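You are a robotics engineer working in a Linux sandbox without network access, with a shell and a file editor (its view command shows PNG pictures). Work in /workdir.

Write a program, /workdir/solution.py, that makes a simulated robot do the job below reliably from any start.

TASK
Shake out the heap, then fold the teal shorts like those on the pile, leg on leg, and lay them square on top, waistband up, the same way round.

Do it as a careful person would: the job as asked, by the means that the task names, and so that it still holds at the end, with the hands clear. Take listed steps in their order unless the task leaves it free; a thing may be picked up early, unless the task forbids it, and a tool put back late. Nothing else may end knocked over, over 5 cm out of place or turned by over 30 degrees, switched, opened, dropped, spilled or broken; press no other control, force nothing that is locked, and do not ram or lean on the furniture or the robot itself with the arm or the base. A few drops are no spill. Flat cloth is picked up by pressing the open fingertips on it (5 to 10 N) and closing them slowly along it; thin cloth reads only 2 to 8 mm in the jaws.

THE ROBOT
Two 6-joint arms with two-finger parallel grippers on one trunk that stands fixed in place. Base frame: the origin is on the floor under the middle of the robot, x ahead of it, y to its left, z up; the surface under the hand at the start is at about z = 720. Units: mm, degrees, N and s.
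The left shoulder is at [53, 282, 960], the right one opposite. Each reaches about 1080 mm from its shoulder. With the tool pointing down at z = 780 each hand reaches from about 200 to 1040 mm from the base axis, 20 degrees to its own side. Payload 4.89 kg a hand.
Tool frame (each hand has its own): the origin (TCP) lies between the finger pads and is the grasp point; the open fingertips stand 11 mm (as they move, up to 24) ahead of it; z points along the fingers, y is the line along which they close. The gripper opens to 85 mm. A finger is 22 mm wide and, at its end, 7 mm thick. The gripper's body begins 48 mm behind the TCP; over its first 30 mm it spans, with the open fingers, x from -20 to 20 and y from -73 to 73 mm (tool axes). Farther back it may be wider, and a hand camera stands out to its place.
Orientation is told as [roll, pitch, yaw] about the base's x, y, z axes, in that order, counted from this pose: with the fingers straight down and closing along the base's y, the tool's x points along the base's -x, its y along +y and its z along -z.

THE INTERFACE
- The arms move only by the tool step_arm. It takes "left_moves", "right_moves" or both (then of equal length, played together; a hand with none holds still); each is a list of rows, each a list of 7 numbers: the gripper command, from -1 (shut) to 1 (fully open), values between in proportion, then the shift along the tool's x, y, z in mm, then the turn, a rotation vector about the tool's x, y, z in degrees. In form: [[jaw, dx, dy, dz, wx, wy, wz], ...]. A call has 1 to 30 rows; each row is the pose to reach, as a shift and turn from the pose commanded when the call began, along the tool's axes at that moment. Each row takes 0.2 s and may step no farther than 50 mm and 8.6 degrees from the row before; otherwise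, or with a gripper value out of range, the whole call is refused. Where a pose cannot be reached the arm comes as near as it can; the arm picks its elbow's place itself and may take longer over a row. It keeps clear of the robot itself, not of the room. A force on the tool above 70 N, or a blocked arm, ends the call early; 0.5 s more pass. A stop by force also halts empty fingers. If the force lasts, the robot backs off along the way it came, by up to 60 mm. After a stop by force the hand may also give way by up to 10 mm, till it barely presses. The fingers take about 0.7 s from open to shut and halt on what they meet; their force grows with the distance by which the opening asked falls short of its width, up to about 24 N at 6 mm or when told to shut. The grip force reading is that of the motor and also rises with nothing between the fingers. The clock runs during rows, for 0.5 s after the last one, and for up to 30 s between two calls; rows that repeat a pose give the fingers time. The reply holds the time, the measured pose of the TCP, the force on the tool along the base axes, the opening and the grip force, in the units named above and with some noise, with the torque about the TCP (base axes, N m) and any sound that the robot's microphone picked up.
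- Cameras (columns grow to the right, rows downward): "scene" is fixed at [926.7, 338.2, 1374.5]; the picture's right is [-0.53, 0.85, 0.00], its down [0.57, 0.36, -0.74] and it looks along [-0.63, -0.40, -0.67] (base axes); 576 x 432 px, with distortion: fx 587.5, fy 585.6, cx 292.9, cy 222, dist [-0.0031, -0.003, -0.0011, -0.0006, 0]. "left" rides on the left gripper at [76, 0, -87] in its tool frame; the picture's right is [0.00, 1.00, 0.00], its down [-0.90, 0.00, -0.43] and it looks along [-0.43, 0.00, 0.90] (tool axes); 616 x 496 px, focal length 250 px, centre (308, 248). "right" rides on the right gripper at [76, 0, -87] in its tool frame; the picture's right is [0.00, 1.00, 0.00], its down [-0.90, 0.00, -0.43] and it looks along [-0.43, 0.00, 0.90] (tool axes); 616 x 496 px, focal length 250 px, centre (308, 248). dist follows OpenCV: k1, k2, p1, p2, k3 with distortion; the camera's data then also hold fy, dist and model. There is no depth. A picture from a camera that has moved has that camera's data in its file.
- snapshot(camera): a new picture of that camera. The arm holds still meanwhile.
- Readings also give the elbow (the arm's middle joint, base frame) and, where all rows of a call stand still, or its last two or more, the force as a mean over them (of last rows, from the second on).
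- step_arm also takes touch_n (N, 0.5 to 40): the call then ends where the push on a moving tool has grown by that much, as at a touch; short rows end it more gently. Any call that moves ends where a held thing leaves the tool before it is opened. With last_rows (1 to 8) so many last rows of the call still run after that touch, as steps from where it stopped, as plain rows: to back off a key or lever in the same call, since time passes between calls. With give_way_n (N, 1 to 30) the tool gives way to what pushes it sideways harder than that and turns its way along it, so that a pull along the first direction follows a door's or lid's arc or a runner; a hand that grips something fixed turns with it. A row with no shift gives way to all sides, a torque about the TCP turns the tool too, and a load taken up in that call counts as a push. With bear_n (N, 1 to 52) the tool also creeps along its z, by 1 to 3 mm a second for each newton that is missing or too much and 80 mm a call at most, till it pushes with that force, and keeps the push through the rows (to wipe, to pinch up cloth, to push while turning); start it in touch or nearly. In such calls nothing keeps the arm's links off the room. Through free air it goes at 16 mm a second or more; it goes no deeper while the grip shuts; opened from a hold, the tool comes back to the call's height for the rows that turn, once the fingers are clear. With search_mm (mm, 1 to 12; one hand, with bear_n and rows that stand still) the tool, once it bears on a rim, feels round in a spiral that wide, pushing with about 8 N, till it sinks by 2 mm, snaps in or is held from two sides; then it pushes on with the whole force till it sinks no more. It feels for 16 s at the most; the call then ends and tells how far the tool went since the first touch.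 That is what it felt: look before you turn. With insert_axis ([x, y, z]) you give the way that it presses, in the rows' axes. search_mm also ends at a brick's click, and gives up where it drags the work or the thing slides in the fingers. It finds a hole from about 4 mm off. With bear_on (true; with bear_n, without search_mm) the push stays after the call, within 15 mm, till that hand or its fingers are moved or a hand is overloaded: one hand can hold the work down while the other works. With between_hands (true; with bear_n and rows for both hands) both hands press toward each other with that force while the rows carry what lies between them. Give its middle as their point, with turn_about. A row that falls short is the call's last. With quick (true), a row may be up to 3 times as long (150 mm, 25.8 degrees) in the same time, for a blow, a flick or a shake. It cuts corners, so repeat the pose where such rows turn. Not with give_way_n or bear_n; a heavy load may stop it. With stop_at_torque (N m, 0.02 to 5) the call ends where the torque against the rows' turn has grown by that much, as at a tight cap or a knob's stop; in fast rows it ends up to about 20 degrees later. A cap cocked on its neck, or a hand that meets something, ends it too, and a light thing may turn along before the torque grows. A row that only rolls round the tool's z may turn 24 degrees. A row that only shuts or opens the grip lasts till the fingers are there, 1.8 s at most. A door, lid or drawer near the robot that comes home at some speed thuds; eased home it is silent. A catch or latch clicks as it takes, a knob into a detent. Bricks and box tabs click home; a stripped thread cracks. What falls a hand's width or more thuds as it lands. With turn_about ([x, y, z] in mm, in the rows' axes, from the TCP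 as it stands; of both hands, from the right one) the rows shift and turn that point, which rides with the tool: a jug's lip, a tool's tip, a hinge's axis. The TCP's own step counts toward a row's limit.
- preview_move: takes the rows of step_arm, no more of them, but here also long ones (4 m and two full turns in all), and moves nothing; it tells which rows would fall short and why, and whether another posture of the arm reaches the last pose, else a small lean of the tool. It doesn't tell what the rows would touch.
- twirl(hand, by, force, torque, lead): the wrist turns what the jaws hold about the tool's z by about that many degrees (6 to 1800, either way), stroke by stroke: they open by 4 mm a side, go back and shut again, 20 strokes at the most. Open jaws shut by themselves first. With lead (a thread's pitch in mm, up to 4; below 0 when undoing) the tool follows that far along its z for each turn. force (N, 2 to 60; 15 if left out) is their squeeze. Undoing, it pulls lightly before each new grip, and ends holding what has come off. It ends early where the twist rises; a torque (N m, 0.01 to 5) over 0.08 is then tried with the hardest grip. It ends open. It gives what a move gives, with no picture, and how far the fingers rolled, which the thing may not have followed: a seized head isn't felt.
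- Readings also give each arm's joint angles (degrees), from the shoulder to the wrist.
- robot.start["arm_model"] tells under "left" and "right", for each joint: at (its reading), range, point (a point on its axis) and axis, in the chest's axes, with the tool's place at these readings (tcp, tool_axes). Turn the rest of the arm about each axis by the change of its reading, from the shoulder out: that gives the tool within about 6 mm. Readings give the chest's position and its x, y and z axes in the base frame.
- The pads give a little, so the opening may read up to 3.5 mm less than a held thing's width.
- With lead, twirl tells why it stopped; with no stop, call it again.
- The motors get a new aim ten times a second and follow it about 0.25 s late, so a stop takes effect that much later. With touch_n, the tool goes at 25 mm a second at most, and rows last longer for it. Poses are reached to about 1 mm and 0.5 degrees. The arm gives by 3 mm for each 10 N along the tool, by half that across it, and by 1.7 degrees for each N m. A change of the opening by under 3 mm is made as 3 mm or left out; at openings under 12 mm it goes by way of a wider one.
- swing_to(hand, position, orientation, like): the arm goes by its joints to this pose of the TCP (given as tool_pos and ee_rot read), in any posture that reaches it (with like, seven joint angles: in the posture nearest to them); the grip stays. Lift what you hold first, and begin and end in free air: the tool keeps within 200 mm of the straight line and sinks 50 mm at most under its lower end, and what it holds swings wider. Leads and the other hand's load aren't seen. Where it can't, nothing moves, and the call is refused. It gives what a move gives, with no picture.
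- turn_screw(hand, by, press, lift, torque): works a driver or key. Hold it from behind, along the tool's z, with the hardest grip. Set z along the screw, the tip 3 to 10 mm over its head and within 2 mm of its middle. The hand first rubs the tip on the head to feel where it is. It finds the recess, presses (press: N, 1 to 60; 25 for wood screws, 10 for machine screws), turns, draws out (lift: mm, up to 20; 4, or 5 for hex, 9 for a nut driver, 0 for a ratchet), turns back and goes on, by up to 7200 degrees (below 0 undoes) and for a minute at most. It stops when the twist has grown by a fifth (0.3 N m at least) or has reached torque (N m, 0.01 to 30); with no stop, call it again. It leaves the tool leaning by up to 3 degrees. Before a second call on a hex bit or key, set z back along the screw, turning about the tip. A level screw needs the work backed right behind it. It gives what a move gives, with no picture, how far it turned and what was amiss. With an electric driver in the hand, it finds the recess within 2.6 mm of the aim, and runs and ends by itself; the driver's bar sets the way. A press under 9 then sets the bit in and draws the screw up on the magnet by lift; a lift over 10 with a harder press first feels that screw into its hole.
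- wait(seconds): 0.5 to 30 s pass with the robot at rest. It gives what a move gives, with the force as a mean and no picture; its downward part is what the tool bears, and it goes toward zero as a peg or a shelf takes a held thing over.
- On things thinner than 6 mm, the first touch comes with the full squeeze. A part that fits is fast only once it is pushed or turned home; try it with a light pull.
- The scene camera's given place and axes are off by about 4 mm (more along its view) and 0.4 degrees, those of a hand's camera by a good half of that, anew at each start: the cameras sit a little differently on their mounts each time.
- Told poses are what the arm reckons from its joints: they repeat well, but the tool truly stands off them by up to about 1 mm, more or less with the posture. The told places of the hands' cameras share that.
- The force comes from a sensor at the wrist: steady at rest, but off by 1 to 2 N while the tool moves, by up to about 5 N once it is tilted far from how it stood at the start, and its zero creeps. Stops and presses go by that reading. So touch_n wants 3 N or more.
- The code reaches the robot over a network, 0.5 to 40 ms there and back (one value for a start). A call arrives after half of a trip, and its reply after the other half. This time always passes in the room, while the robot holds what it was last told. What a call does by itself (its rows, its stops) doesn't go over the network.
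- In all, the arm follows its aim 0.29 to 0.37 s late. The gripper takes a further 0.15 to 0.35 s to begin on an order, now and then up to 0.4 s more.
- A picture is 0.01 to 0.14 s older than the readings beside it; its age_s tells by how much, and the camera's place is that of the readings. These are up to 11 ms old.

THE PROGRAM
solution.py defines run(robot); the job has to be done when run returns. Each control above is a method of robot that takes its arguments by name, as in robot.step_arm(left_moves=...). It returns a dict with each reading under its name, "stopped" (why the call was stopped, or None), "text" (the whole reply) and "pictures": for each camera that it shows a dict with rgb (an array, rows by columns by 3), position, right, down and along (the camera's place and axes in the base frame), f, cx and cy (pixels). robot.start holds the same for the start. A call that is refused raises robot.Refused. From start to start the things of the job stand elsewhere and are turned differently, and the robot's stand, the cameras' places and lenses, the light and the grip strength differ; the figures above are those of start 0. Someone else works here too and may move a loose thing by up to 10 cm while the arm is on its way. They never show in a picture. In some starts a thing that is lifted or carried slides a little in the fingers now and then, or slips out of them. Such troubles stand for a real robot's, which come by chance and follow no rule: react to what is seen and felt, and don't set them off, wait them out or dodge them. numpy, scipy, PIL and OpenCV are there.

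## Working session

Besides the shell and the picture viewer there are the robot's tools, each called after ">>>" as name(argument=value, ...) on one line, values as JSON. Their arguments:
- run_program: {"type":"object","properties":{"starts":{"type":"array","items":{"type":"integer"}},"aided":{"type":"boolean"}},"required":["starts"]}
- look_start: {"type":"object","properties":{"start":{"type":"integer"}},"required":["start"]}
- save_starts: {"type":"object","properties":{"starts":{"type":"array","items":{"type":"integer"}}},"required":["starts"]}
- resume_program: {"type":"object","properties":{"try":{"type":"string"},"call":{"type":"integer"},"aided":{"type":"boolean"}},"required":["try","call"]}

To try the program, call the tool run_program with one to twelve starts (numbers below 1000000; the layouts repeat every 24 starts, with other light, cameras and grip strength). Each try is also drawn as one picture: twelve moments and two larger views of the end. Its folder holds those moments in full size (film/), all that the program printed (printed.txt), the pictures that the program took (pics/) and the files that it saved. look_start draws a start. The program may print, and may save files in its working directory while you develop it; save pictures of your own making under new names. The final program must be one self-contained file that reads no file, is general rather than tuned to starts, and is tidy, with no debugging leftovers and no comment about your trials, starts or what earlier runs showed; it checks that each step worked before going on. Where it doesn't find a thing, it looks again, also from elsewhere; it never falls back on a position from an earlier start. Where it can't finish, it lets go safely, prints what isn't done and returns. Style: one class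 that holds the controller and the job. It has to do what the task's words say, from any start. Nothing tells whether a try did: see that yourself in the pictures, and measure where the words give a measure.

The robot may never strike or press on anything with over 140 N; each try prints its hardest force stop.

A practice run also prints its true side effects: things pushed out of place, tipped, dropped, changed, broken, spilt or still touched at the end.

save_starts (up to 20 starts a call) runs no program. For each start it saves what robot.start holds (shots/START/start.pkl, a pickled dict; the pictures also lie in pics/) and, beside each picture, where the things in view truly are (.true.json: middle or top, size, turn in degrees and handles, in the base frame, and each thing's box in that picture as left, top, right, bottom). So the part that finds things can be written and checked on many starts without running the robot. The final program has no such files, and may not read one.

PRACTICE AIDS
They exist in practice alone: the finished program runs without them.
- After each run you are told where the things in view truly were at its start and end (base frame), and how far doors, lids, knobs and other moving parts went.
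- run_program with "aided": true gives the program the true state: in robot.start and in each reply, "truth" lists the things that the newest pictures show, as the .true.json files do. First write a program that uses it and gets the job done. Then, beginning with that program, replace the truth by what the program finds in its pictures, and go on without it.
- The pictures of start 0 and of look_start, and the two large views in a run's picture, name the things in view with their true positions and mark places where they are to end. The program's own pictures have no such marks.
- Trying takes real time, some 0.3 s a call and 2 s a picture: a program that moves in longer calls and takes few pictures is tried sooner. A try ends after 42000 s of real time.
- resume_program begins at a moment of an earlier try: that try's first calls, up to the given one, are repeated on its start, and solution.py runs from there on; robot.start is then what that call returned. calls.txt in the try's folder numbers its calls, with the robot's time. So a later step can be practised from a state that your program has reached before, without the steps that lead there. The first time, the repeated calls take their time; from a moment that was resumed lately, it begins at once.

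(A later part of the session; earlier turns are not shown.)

View /workdir/pics/m.png

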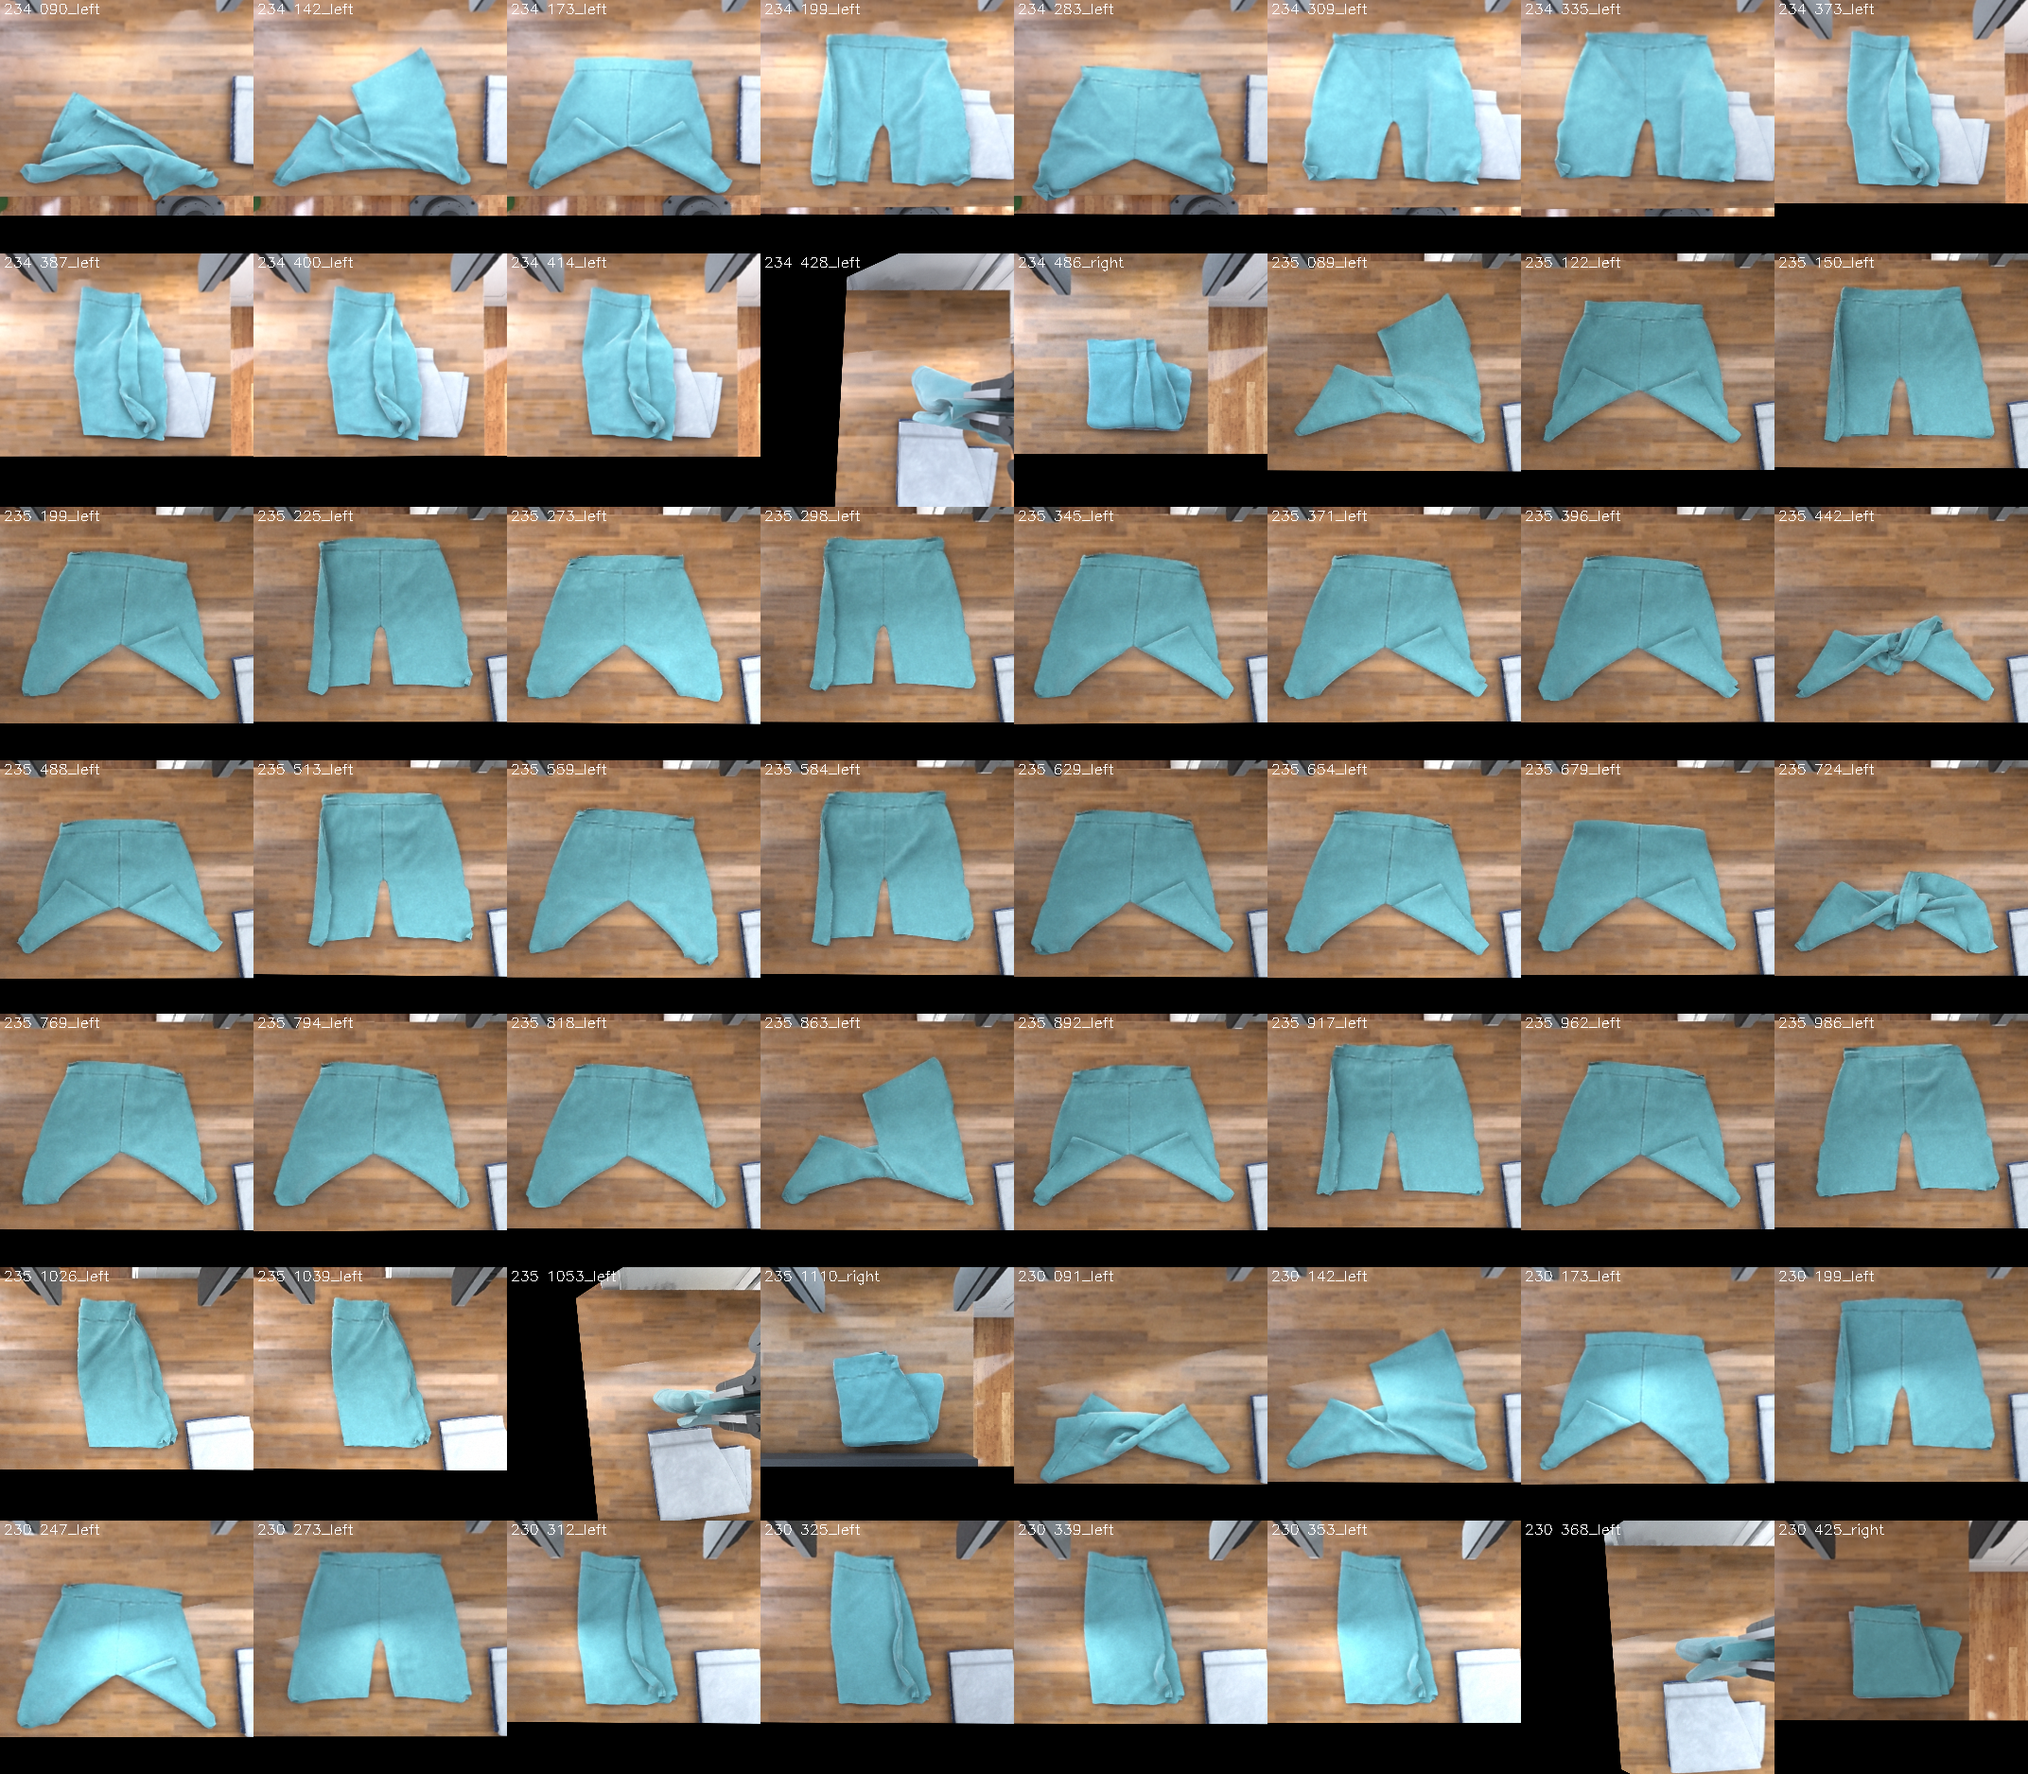

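```bash
cd /workdir; wc -l dev/main.py; sed -n 1,420p dev/main.py
```

```text
1013 dev/main.py
"""Shake out the teal shorts, fold them like the pairs on the pile and lay them on top.

The heap is lifted and shaken, and the hands take its lowest corner in turn until they hold both
legs. Laid down like that, the shorts show their waistband; by it they are shaken again and laid
flat. They are folded leg on leg, picked up along the cross fold and drawn onto the pile.
Lengths are in mm and angles in degrees, in the robot's base frame.
"""
from contextlib import suppress
from itertools import product, takewhile

import cv2
import numpy as np
from scipy.ndimage import binary_fill_holes
from scipy.optimize import least_squares
from scipy.spatial import cKDTree
from scipy.spatial.transform import Rotation

HANDS = ("left", "right")
SIDE = {"left": 1, "right": -1}
OTHER = {"left": "right", "right": "left"}
UP = np.array([0.0, 0.0, 1.0])

# The robot and its table.
TABLE_Z = 720.0
SHELF_X = 160.0
SHOULDER_Z = 960.0
ARM_AXIS = {"left": np.array([60.0, 420.0]), "right": np.array([60.0, -420.0])}
CAMERA_IN_TOOL = np.array([76.0, 0.0, -87.0])
FINGERTIP = 24.0
OPEN = 85.0
# How far an arm may be stretched, and how far if it is to move briskly.
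REACH, BRISK = 788.0, 725.0
# Outer corners of a hand's body, camera and wrist in its tool frame.
HAND_BODY = np.array([(x, side * y, z) for side in (1, -1) for x, y, z in (
    (22, 70, -48), (-22, 70, -48), (100, 25, -87), (60, 25, -120), (-60, 25, -120), (25, 60, -120), (-25, 60, -120),
    (60, 60, -200), (-60, 60, -200))])
# Furniture beside the table stands up to about this level, and may overhang its far edge.
FURNITURE_Z = TABLE_Z + 215.0
OVERHANG = 25.0

# Half of the flat shorts, as (up from the waist, out from the centre seam), and the whole of them.
HALF = np.array([(0, 0), (0, 183), (-40, 184), (-70, 203), (-165, 243), (-265, 274), (-465, 303),
                 (-465, 52), (-285, 10)], float)
FLAT = np.vstack([HALF[1:], HALF[:0:-1] * (1, -1)])
WAIST, LENGTH, HEM, CROTCH = 183.0, 465.0, 303.0, 285.0
# A folded pair, as (from the cross fold to the waistband, out from the centre fold).
FOLDED = np.array([(0, 0), (266, -3), (265, 185), (225, 187), (195, 205), (196, 281), (183, 298),
                   (57, 289), (0, 271)], float)
# The least and the greatest of these measures that a picture shows of a neatly folded pair.
FOLDED_EDGES = np.array([(-5.0, -9.0), (275.0, 309.0)])
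PILE_Z = TABLE_Z + 31.0
# Where the left and the right hand hold the cross fold, as (down from the waist, out from the centre fold).
GRIPS = np.array([(259.0, 25.0), (263.0, 245.0)])
MOST_STEPS = 48


def side_seam(down):
    """How far out from the centre seam the side edge lies, this far below the waist."""
    return np.interp(down, -HALF[1:7, 0], HALF[1:7, 1])


def direction(angle):
    return np.array([np.cos(np.radians(angle)), np.sin(np.radians(angle))])


def heading(vector):
    return np.degrees(np.arctan2(vector[1], vector[0]))


def wrap(angle):
    return (angle + 180) % 360 - 180


def at(xy, z):
    return np.array([xy[0], xy[1], z], float)


def tool(yaw, lean=0.0, toward=None):
    """Tool axes with the fingers down, then swung by `lean` to the heading `toward` (or `yaw`)."""
    axis = at(direction((yaw if toward is None else toward) - 90), 0)
    turn = Rotation.from_rotvec(axis * lean, degrees=True) * Rotation.from_euler("z", yaw, degrees=True)
    return turn.as_matrix() @ np.diag([-1.0, 1.0, -1.0])


def yaw_of(axes):
    return heading((axes[1, 1], -axes[0, 1]))


def span(hand, position, axes):
    """How far out from the shoulder, and how far above it, the forearm ends in this pose."""
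    wrist = position - 242 * axes[:, 2]
    offset = wrist[:2] - ARM_AXIS[hand]
    radius = max(np.linalg.norm(offset), 134.0)
    pan = heading(offset) + SIDE[hand] * np.degrees(np.arcsin(133.3 / radius))
    link = np.cross(axes[:, 2], at(direction(pan + 90), 0))
    link *= 100 / np.linalg.norm(link)
    return np.sqrt(radius ** 2 - 133.3 ** 2) - link[:2] @ direction(pan), wrist[2] - link[2] - SHOULDER_Z


def within_reach(hand, position, axes):
    out, up = span(hand, position, axes)
    return out > 180 and np.hypot(out, up) < REACH


def leaning(hand, position, yaw):
    """Tool axes with this yaw, as upright as the arm's reach allows."""
    offset = position[:2] - ARM_AXIS[hand]
    toward = heading(offset) + (180 if np.linalg.norm(offset) < 350 else 0)
    for lean in range(0, 91, 2):
        axes = tool(yaw, lean, toward)
        if within_reach(hand, position, axes):
            break
    return axes


def fingertips_at(hand, tip, yaw, least=0, level=True, pitch=0.0, reach=REACH):
    """The pose with the shut fingertips at `tip`, leaning outward as the reach demands.

    With `level` it leans only about the fingers' closing line; `pitch` swings them toward the robot.
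    """
    swing = Rotation.from_euler("y", pitch, degrees=True).as_matrix()
    toward = heading(tip[:2] - ARM_AXIS[hand])
    if level:
        toward = yaw if abs(wrap(toward - yaw)) < 90 else yaw + 180
    inward = not level and not pitch and np.linalg.norm(tip[:2] - ARM_AXIS[hand]) < 350
    for lean in range(least, 70, 3):
        axes = swing @ tool(yaw, -lean if inward else lean, toward)
        position = tip - FINGERTIP * axes[:, 2]
        out, up = span(hand, position, axes)
        if np.hypot(out, up) < reach and (out > 180 or not inward):
            break
    return position, axes


def project(picture, points):
    """Pixel columns and rows of points, and whether they are in view and clear of the fingers."""
    offset = points - picture["position"]
    depth = np.maximum(offset @ picture["along"], 1.0)
    across = picture["f"] * (offset @ picture["right"]) / depth
    down = picture["f"] * (offset @ picture["down"]) / depth
    column, row = across + picture["cx"], down + picture["cy"]
    clear = (down < 22) | ((abs(across) < 70) & (down < 135))
    seen = clear & (row > 1) & (column > 1) & (column < picture["rgb"].shape[1] - 2)
    return column.astype(np.float32), row.astype(np.float32), seen


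def log_colour(picture):
    return np.log(cv2.GaussianBlur(picture["rgb"].astype(np.float32), (0, 0), 0.7) + 6)


def tealness(picture):
    """Above zero where a pixel has the colour of the shorts, in light or shade."""
    red, green, blue = np.moveaxis(log_colour(picture), -1, 0)
    bluer = blue - green
    return (green - red - np.maximum(bluer, 0) - np.maximum(bluer - 0.12, 0)
            - np.maximum(-bluer - 0.08, 0) - 0.17)


def largest(mask):
    count, labels, stats, _ = cv2.connectedComponentsWithStats(mask.astype(np.uint8))
    return labels == 1 + np.argmax(stats[1:, cv2.CC_STAT_AREA]) if count > 1 else mask


def grid(centre, reach, cell):
    """Points of a square grid, with x down the rows and y along the columns."""
    steps = np.arange(-reach, reach + cell, cell, dtype=float)
    return np.stack(np.meshgrid(centre[0] + steps, centre[1] + steps, indexing="ij"), -1)


def sample(picture, image, points, z):
    """What `image` shows at grid points on the level z, and where that can be seen."""
    column, row, seen = project(picture, np.dstack([points, np.full(points.shape[:2], z)]))
    return cv2.remap(image, column, row, cv2.INTER_LINEAR), seen


def place(shape, origin, angle):
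    """Base-frame points of a shape given as (along the heading `angle`, to the right of it)."""
    return origin + np.asarray(shape, float) @ np.array([direction(angle), direction(angle - 90)])


def local(points, origin, angle):
    """The inverse of place()."""
    return (points - origin) @ np.array([direction(angle), direction(angle - 90)]).T


def fill(polygon, points):
    """The grid points that lie within a polygon."""
    cell = points[1, 0, 0] - points[0, 0, 0]
    corners = np.round((polygon - points[0, 0])[:, ::-1] / cell * 16).astype(np.int32)
    return cv2.fillPoly(np.zeros(points.shape[:2], np.uint8), [corners], 1, shift=4) > 0


def extreme(points, angle):
    """The corner of a set of points that stands out farthest to this heading."""
    reach = points @ direction(angle)
    return points[reach > reach.max() - 3].mean(0) + 1.5 * direction(angle)


def tip_near(cloth, point):
    """The tip of the cloth next to a point on its edge, and the heading it points to."""
    distance = np.linalg.norm(cloth - point, axis=1)
    distance -= distance.min()
    angle = heading(point - cloth[distance < 60].mean(0))
    return extreme(cloth[distance < 40], angle), angle


def outline(cloth):
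    return cloth[cKDTree(cloth).query_ball_point(cloth, 2.5, return_length=True) < 5]


def fit_shape(shape, cloth, origin, angle):
    """The (origin, angle) of the shape that fits the cloth best, and the largest gap between their outlines."""
    rim, sides = outline(cloth), np.roll(shape, -1, 0) - shape

    def gaps(pose):
        offsets = local(rim, pose[:2], pose[2])[:, None] - shape
        parts = np.clip((offsets * sides).sum(-1) / (sides ** 2).sum(-1), 0, 1)
        return np.linalg.norm(offsets - parts[..., None] * sides, axis=-1).min(1)

    pose = least_squares(gaps, [*origin, angle], loss="soft_l1", f_scale=4.0, max_nfev=60).x
    missing = cKDTree(rim).query(place(shape, pose[:2], pose[2]))[0]
    return pose[:2], pose[2], max(gaps(pose).max(), missing.max())


class ShortsFolder:
    """The controller of both arms, and the job. A step that goes wrong raises RuntimeError."""

    def __init__(self, robot):
        self.robot = robot
        self.troubles = RuntimeError, ValueError, robot.Refused
        self.reading = robot.start
        self.position, self.axes, self.gap = {}, {}, {}
        for hand in HANDS:
            self.adopt_measured_pose(hand)
            self.gap[hand] = OPEN if self.reading[hand + "_width"] > 20 else 0.0
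        self.near, self.far, self.left_edge = SHELF_X, np.inf, np.inf
        self.pile = None
        self.bench = None
        self.last_foldable = 275.0
        self.steps = []

    # ------------------------------------------------------------------ moving

    def adopt_measured_pose(self, hand):
        self.position[hand] = np.array(self.reading[hand + "_tool_pos"], float)
        turn = Rotation.from_euler("xyz", self.reading[hand + "_ee_rot"], degrees=True)
        self.axes[hand] = turn.as_matrix() @ tool(0)

    def rows(self, tracks):
        """The step_arm arguments for tracks of (position, axes, gap)."""
        moves = {}
        for hand, track in tracks.items():
            back = self.axes[hand].T
            moves[hand + "_moves"] = [
                [gap / OPEN * 2 - 1, *(back @ (position - self.position[hand])).tolist(),
                 *Rotation.from_matrix(back @ axes).as_rotvec(degrees=True).tolist()]
                for position, axes, gap in track]
        return moves

    def clear(self, position, axes, slack=0.0):
        """Whether a hand in this pose keeps off the table and off what stands beside it."""
        body = position + HAND_BODY @ axes.T
        low = np.vstack([body[body[:, 2] < FURNITURE_Z], position + FINGERTIP * axes[:, 2]])
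        inside = (low[:, :2].max(0) < (self.far - OVERHANG + slack, self.left_edge + 25 + slack)).all()
        return body[:, 2].min() > TABLE_Z + 12 and (inside or low[:, 2].min() > FURNITURE_Z)

    def preview(self, tracks):
        return self.robot.preview_move(**self.rows(tracks))["text"]

    def play(self, tracks, **options):
        """Run tracks of equal length, one row for each pose, and check that they were followed."""
        if not all(self.clear(position, axes, 8) for track in tracks.values() for position, axes, _ in track):
            raise RuntimeError("a hand would come too near to the furniture")
        for first in range(0, len(next(iter(tracks.values()))), 30):
            part = {hand: track[first:first + 30] for hand, track in tracks.items()}
            if "bear_n" not in options and "meet the other arm" in self.preview(part):
                raise RuntimeError("the arms are in each other's way")
            self.reading = self.robot.step_arm(**self.rows(part), **options)
            stopped, missed = self.reading["stopped"], 0.0
            for hand, track in part.items():
                self.position[hand], self.axes[hand], self.gap[hand] = track[-1]
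                missed = max(missed, np.linalg.norm(self.position[hand] - self.reading[hand + "_tool_pos"]))
            short = "out of reach" in self.reading["text"] or (missed > 25 and not options)
            if stopped or short or "bear_n" in options or "touch_n" in options:
                for hand in HANDS if stopped else part:
                    self.adopt_measured_pose(hand)
            if stopped and "left the tool" in stopped and all(self.gap.values()):
                return self.move({hand: track[-1] for hand, track in tracks.items()}, **options)
            if stopped and ("touch_n" not in options or "passed its limit" in stopped):
                raise RuntimeError(stopped)
            if short and missed > 25:
                raise RuntimeError("an arm fell short of its goal")

    def waypoints(self, goals):
        """Complete goals, given as (position[, yaw or axes[, gap]]) or lists of those."""
        goals = {hand: goal if isinstance(goal, list) else [goal] for hand, goal in goals.items()}
        count = max(map(len, goals.values()))
        paths = {}
        for hand, goal in goals.items():
            axes, gap, paths[hand] = self.axes[hand], self.gap[hand], []
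            for position, *rest in goal + goal[-1:] * (count - len(goal)):
                position = np.array(position, float)
                if rest:
                    axes = rest[0] if np.ndim(rest[0]) else leaning(hand, position, rest[0])
                gap = rest[1] if len(rest) > 1 else gap
                paths[hand].append((position, axes, gap))
        return paths

    def tracks(self, goals, step=47.0, twist=8.0):
        """Poses, at most `step` and `twist` apart, that take the hands together through their waypoints."""
        paths = self.waypoints(goals)
        last = {hand: (self.position[hand], self.axes[hand]) for hand in paths}
        tracks = {hand: [] for hand in paths}
        for stage in zip(*paths.values()):
            legs, count = {}, 1
            for hand, (position, axes, gap) in zip(paths, stage):
                shift = position - last[hand][0]
                turn = Rotation.from_matrix(last[hand][1].T @ axes).as_rotvec()
                legs[hand] = (*last[hand], shift, turn, gap)
                last[hand] = position, axes
                count = max(count, np.linalg.norm(shift) / step, np.degrees(np.linalg.norm(turn)) / twist)
            for part in np.linspace(0, 1, int(np.ceil(count)) + 1)[1:]:
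                for hand, (position, axes, shift, turn, gap) in legs.items():
                    turned = axes @ Rotation.from_rotvec(turn * part).as_matrix()
                    tracks[hand].append((position + shift * part, turned, gap))
        return tracks

    def move(self, goals, step=47.0, **options):
        self.play(self.tracks(goals, step), **options)

    def can(self, goals, margin=0.0):
        """Whether the arms would get through these waypoints, clear of the room and, by a margin, of each other."""
        tracks = self.tracks(goals)
        if not all(self.clear(position, axes) for track in tracks.values() for position, axes, _ in track):
            return False
        stride = (len(next(iter(tracks.values()))) + 29) // 30
        parts = [{hand: track[first::stride] for hand, track in tracks.items()} for first in range(stride)]
        if any("fall short" in self.preview(part) for part in parts):
            return False
        shifts = margin * np.array([(0, -1, 0), (1, 0, 0), (-1, 0, 0), (0, 0, 1), (0, 0, -1)]) if margin else []
        shifted = ({hand: [(position + SIDE[hand] * shift, *rest) for position, *rest in track]
                    for hand, track in part.items()} for shift in shifts for part in parts)
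        return not any("meet the other arm" in self.preview(part) for part in shifted)

    def travel(self, goals):
        """Move the hands together or, where they would be in each other's way, one after the other."""
        if len(goals) == 1 or self.can(goals):
            return self.move(goals)
        for hand in sorted(goals, key=lambda hand: not self.can({hand: goals[hand]})):
            self.move({hand: goals[hand]})

    def first_possible(self, choices):
        """The first of these goals for both hands that leaves some room between the arms, else that can be reached."""
        possible = []
        for goals in filter(self.can, choices):
            if self.can(goals, 8):
                return goals
            possible.append(goals)
        if not possible:
            raise RuntimeError("the arms can't reach the place")
        return possible[-1]

    def set_gap(self, hands, gap):
        self.move({hand: (self.position[hand], self.axes[hand], gap) for hand in hands})

    def holds(self, hand, least=0.35):
        return self.gap[hand] == 0 and self.reading[hand + "_width"] > least

    def check_hold(self, hands, least=0.35):
        if not all(self.holds(hand, least) for hand in hands):
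            raise RuntimeError("there is no cloth between the fingers")

    def grip_at(self, hand, spots, yaws, gap=50.0):
        """The (xy, axes) of a pinch at the first of these spots and yaws that level fingertips can get at."""
        for xy, yaw in product(spots, yaws):
            if self.finger_room(xy, yaw, gap) < 12:
                continue
            for lean in sorted(range(-36, 37, 3), key=abs):
                axes = tool(yaw, lean)
                low, high = (at(xy, self.level(xy) + height) - 17 * axes[:, 2] for height in (5, 75))
                if within_reach(hand, low, axes) and within_reach(hand, high, axes) and self.clear(low, axes):
                    return xy, axes
        raise RuntimeError("a corner of the shorts is out of reach")

    def pinch(self, spots, gap):
        """Feel down to flat cloth, at (xy, axes) for each hand, press the fingertips on it and shut them."""
        def above(*heights):
            return {hand: [(at(xy, self.level(xy) + height) - 17 * axes[:, 2], axes, gap) for height in heights]
                    for hand, (xy, axes) in spots.items()}

        near_furniture = any(xy[0] > self.far - 130 for xy, _ in spots.values())
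        self.move(above(160) if near_furniture else above(75, 42))
        self.move(above(9), touch_n=7)
        if any(self.position[hand][2] > goal[0][0][2] + 16 for hand, goal in above(9).items()):
            raise RuntimeError("something is in the fingers' way")
        self.play({hand: [(self.position[hand], self.axes[hand], width) for width in (gap, gap, 0.0)]
                   for hand in spots}, bear_n=7.5)
        if not all(self.holds(hand, 1.3) for hand in spots):
            self.release(list(spots), gap)
            raise RuntimeError("the fingers did not catch the cloth")

    def shake(self, hands, times=3, stroke=(0, 0, -145)):
        if min(self.reading[hand + "_tool_pos"][2] for hand in hands) < TABLE_Z + 400:
            raise RuntimeError("the hands are too low to shake")
        self.play({hand: [(self.position[hand] + shift, self.axes[hand], 0.0) for shift in (stroke, 0) * times]
                   for hand in hands}, quick=True)
        self.check_hold(hands)

    def release(self, hands, gap=50.0):
        """Open the fingers and draw them up out of the cloth."""
        self.set_gap(hands, gap)
        self.move({hand: (self.position[hand] + 110 * UP, self.lifted_axes(hand, 110)) for hand in hands})

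    def lifted_axes(self, hand, rise):
        """The present tool axes, or ones that lean more where those can't be kept that much higher."""
        position, axes = self.position[hand] + rise * UP, self.axes[hand]
        return axes if within_reach(hand, position, axes) else leaning(hand, position, yaw_of(axes))

    def rest(self, hand):
        """A pose beside the work area and out of the other camera's way."""
```

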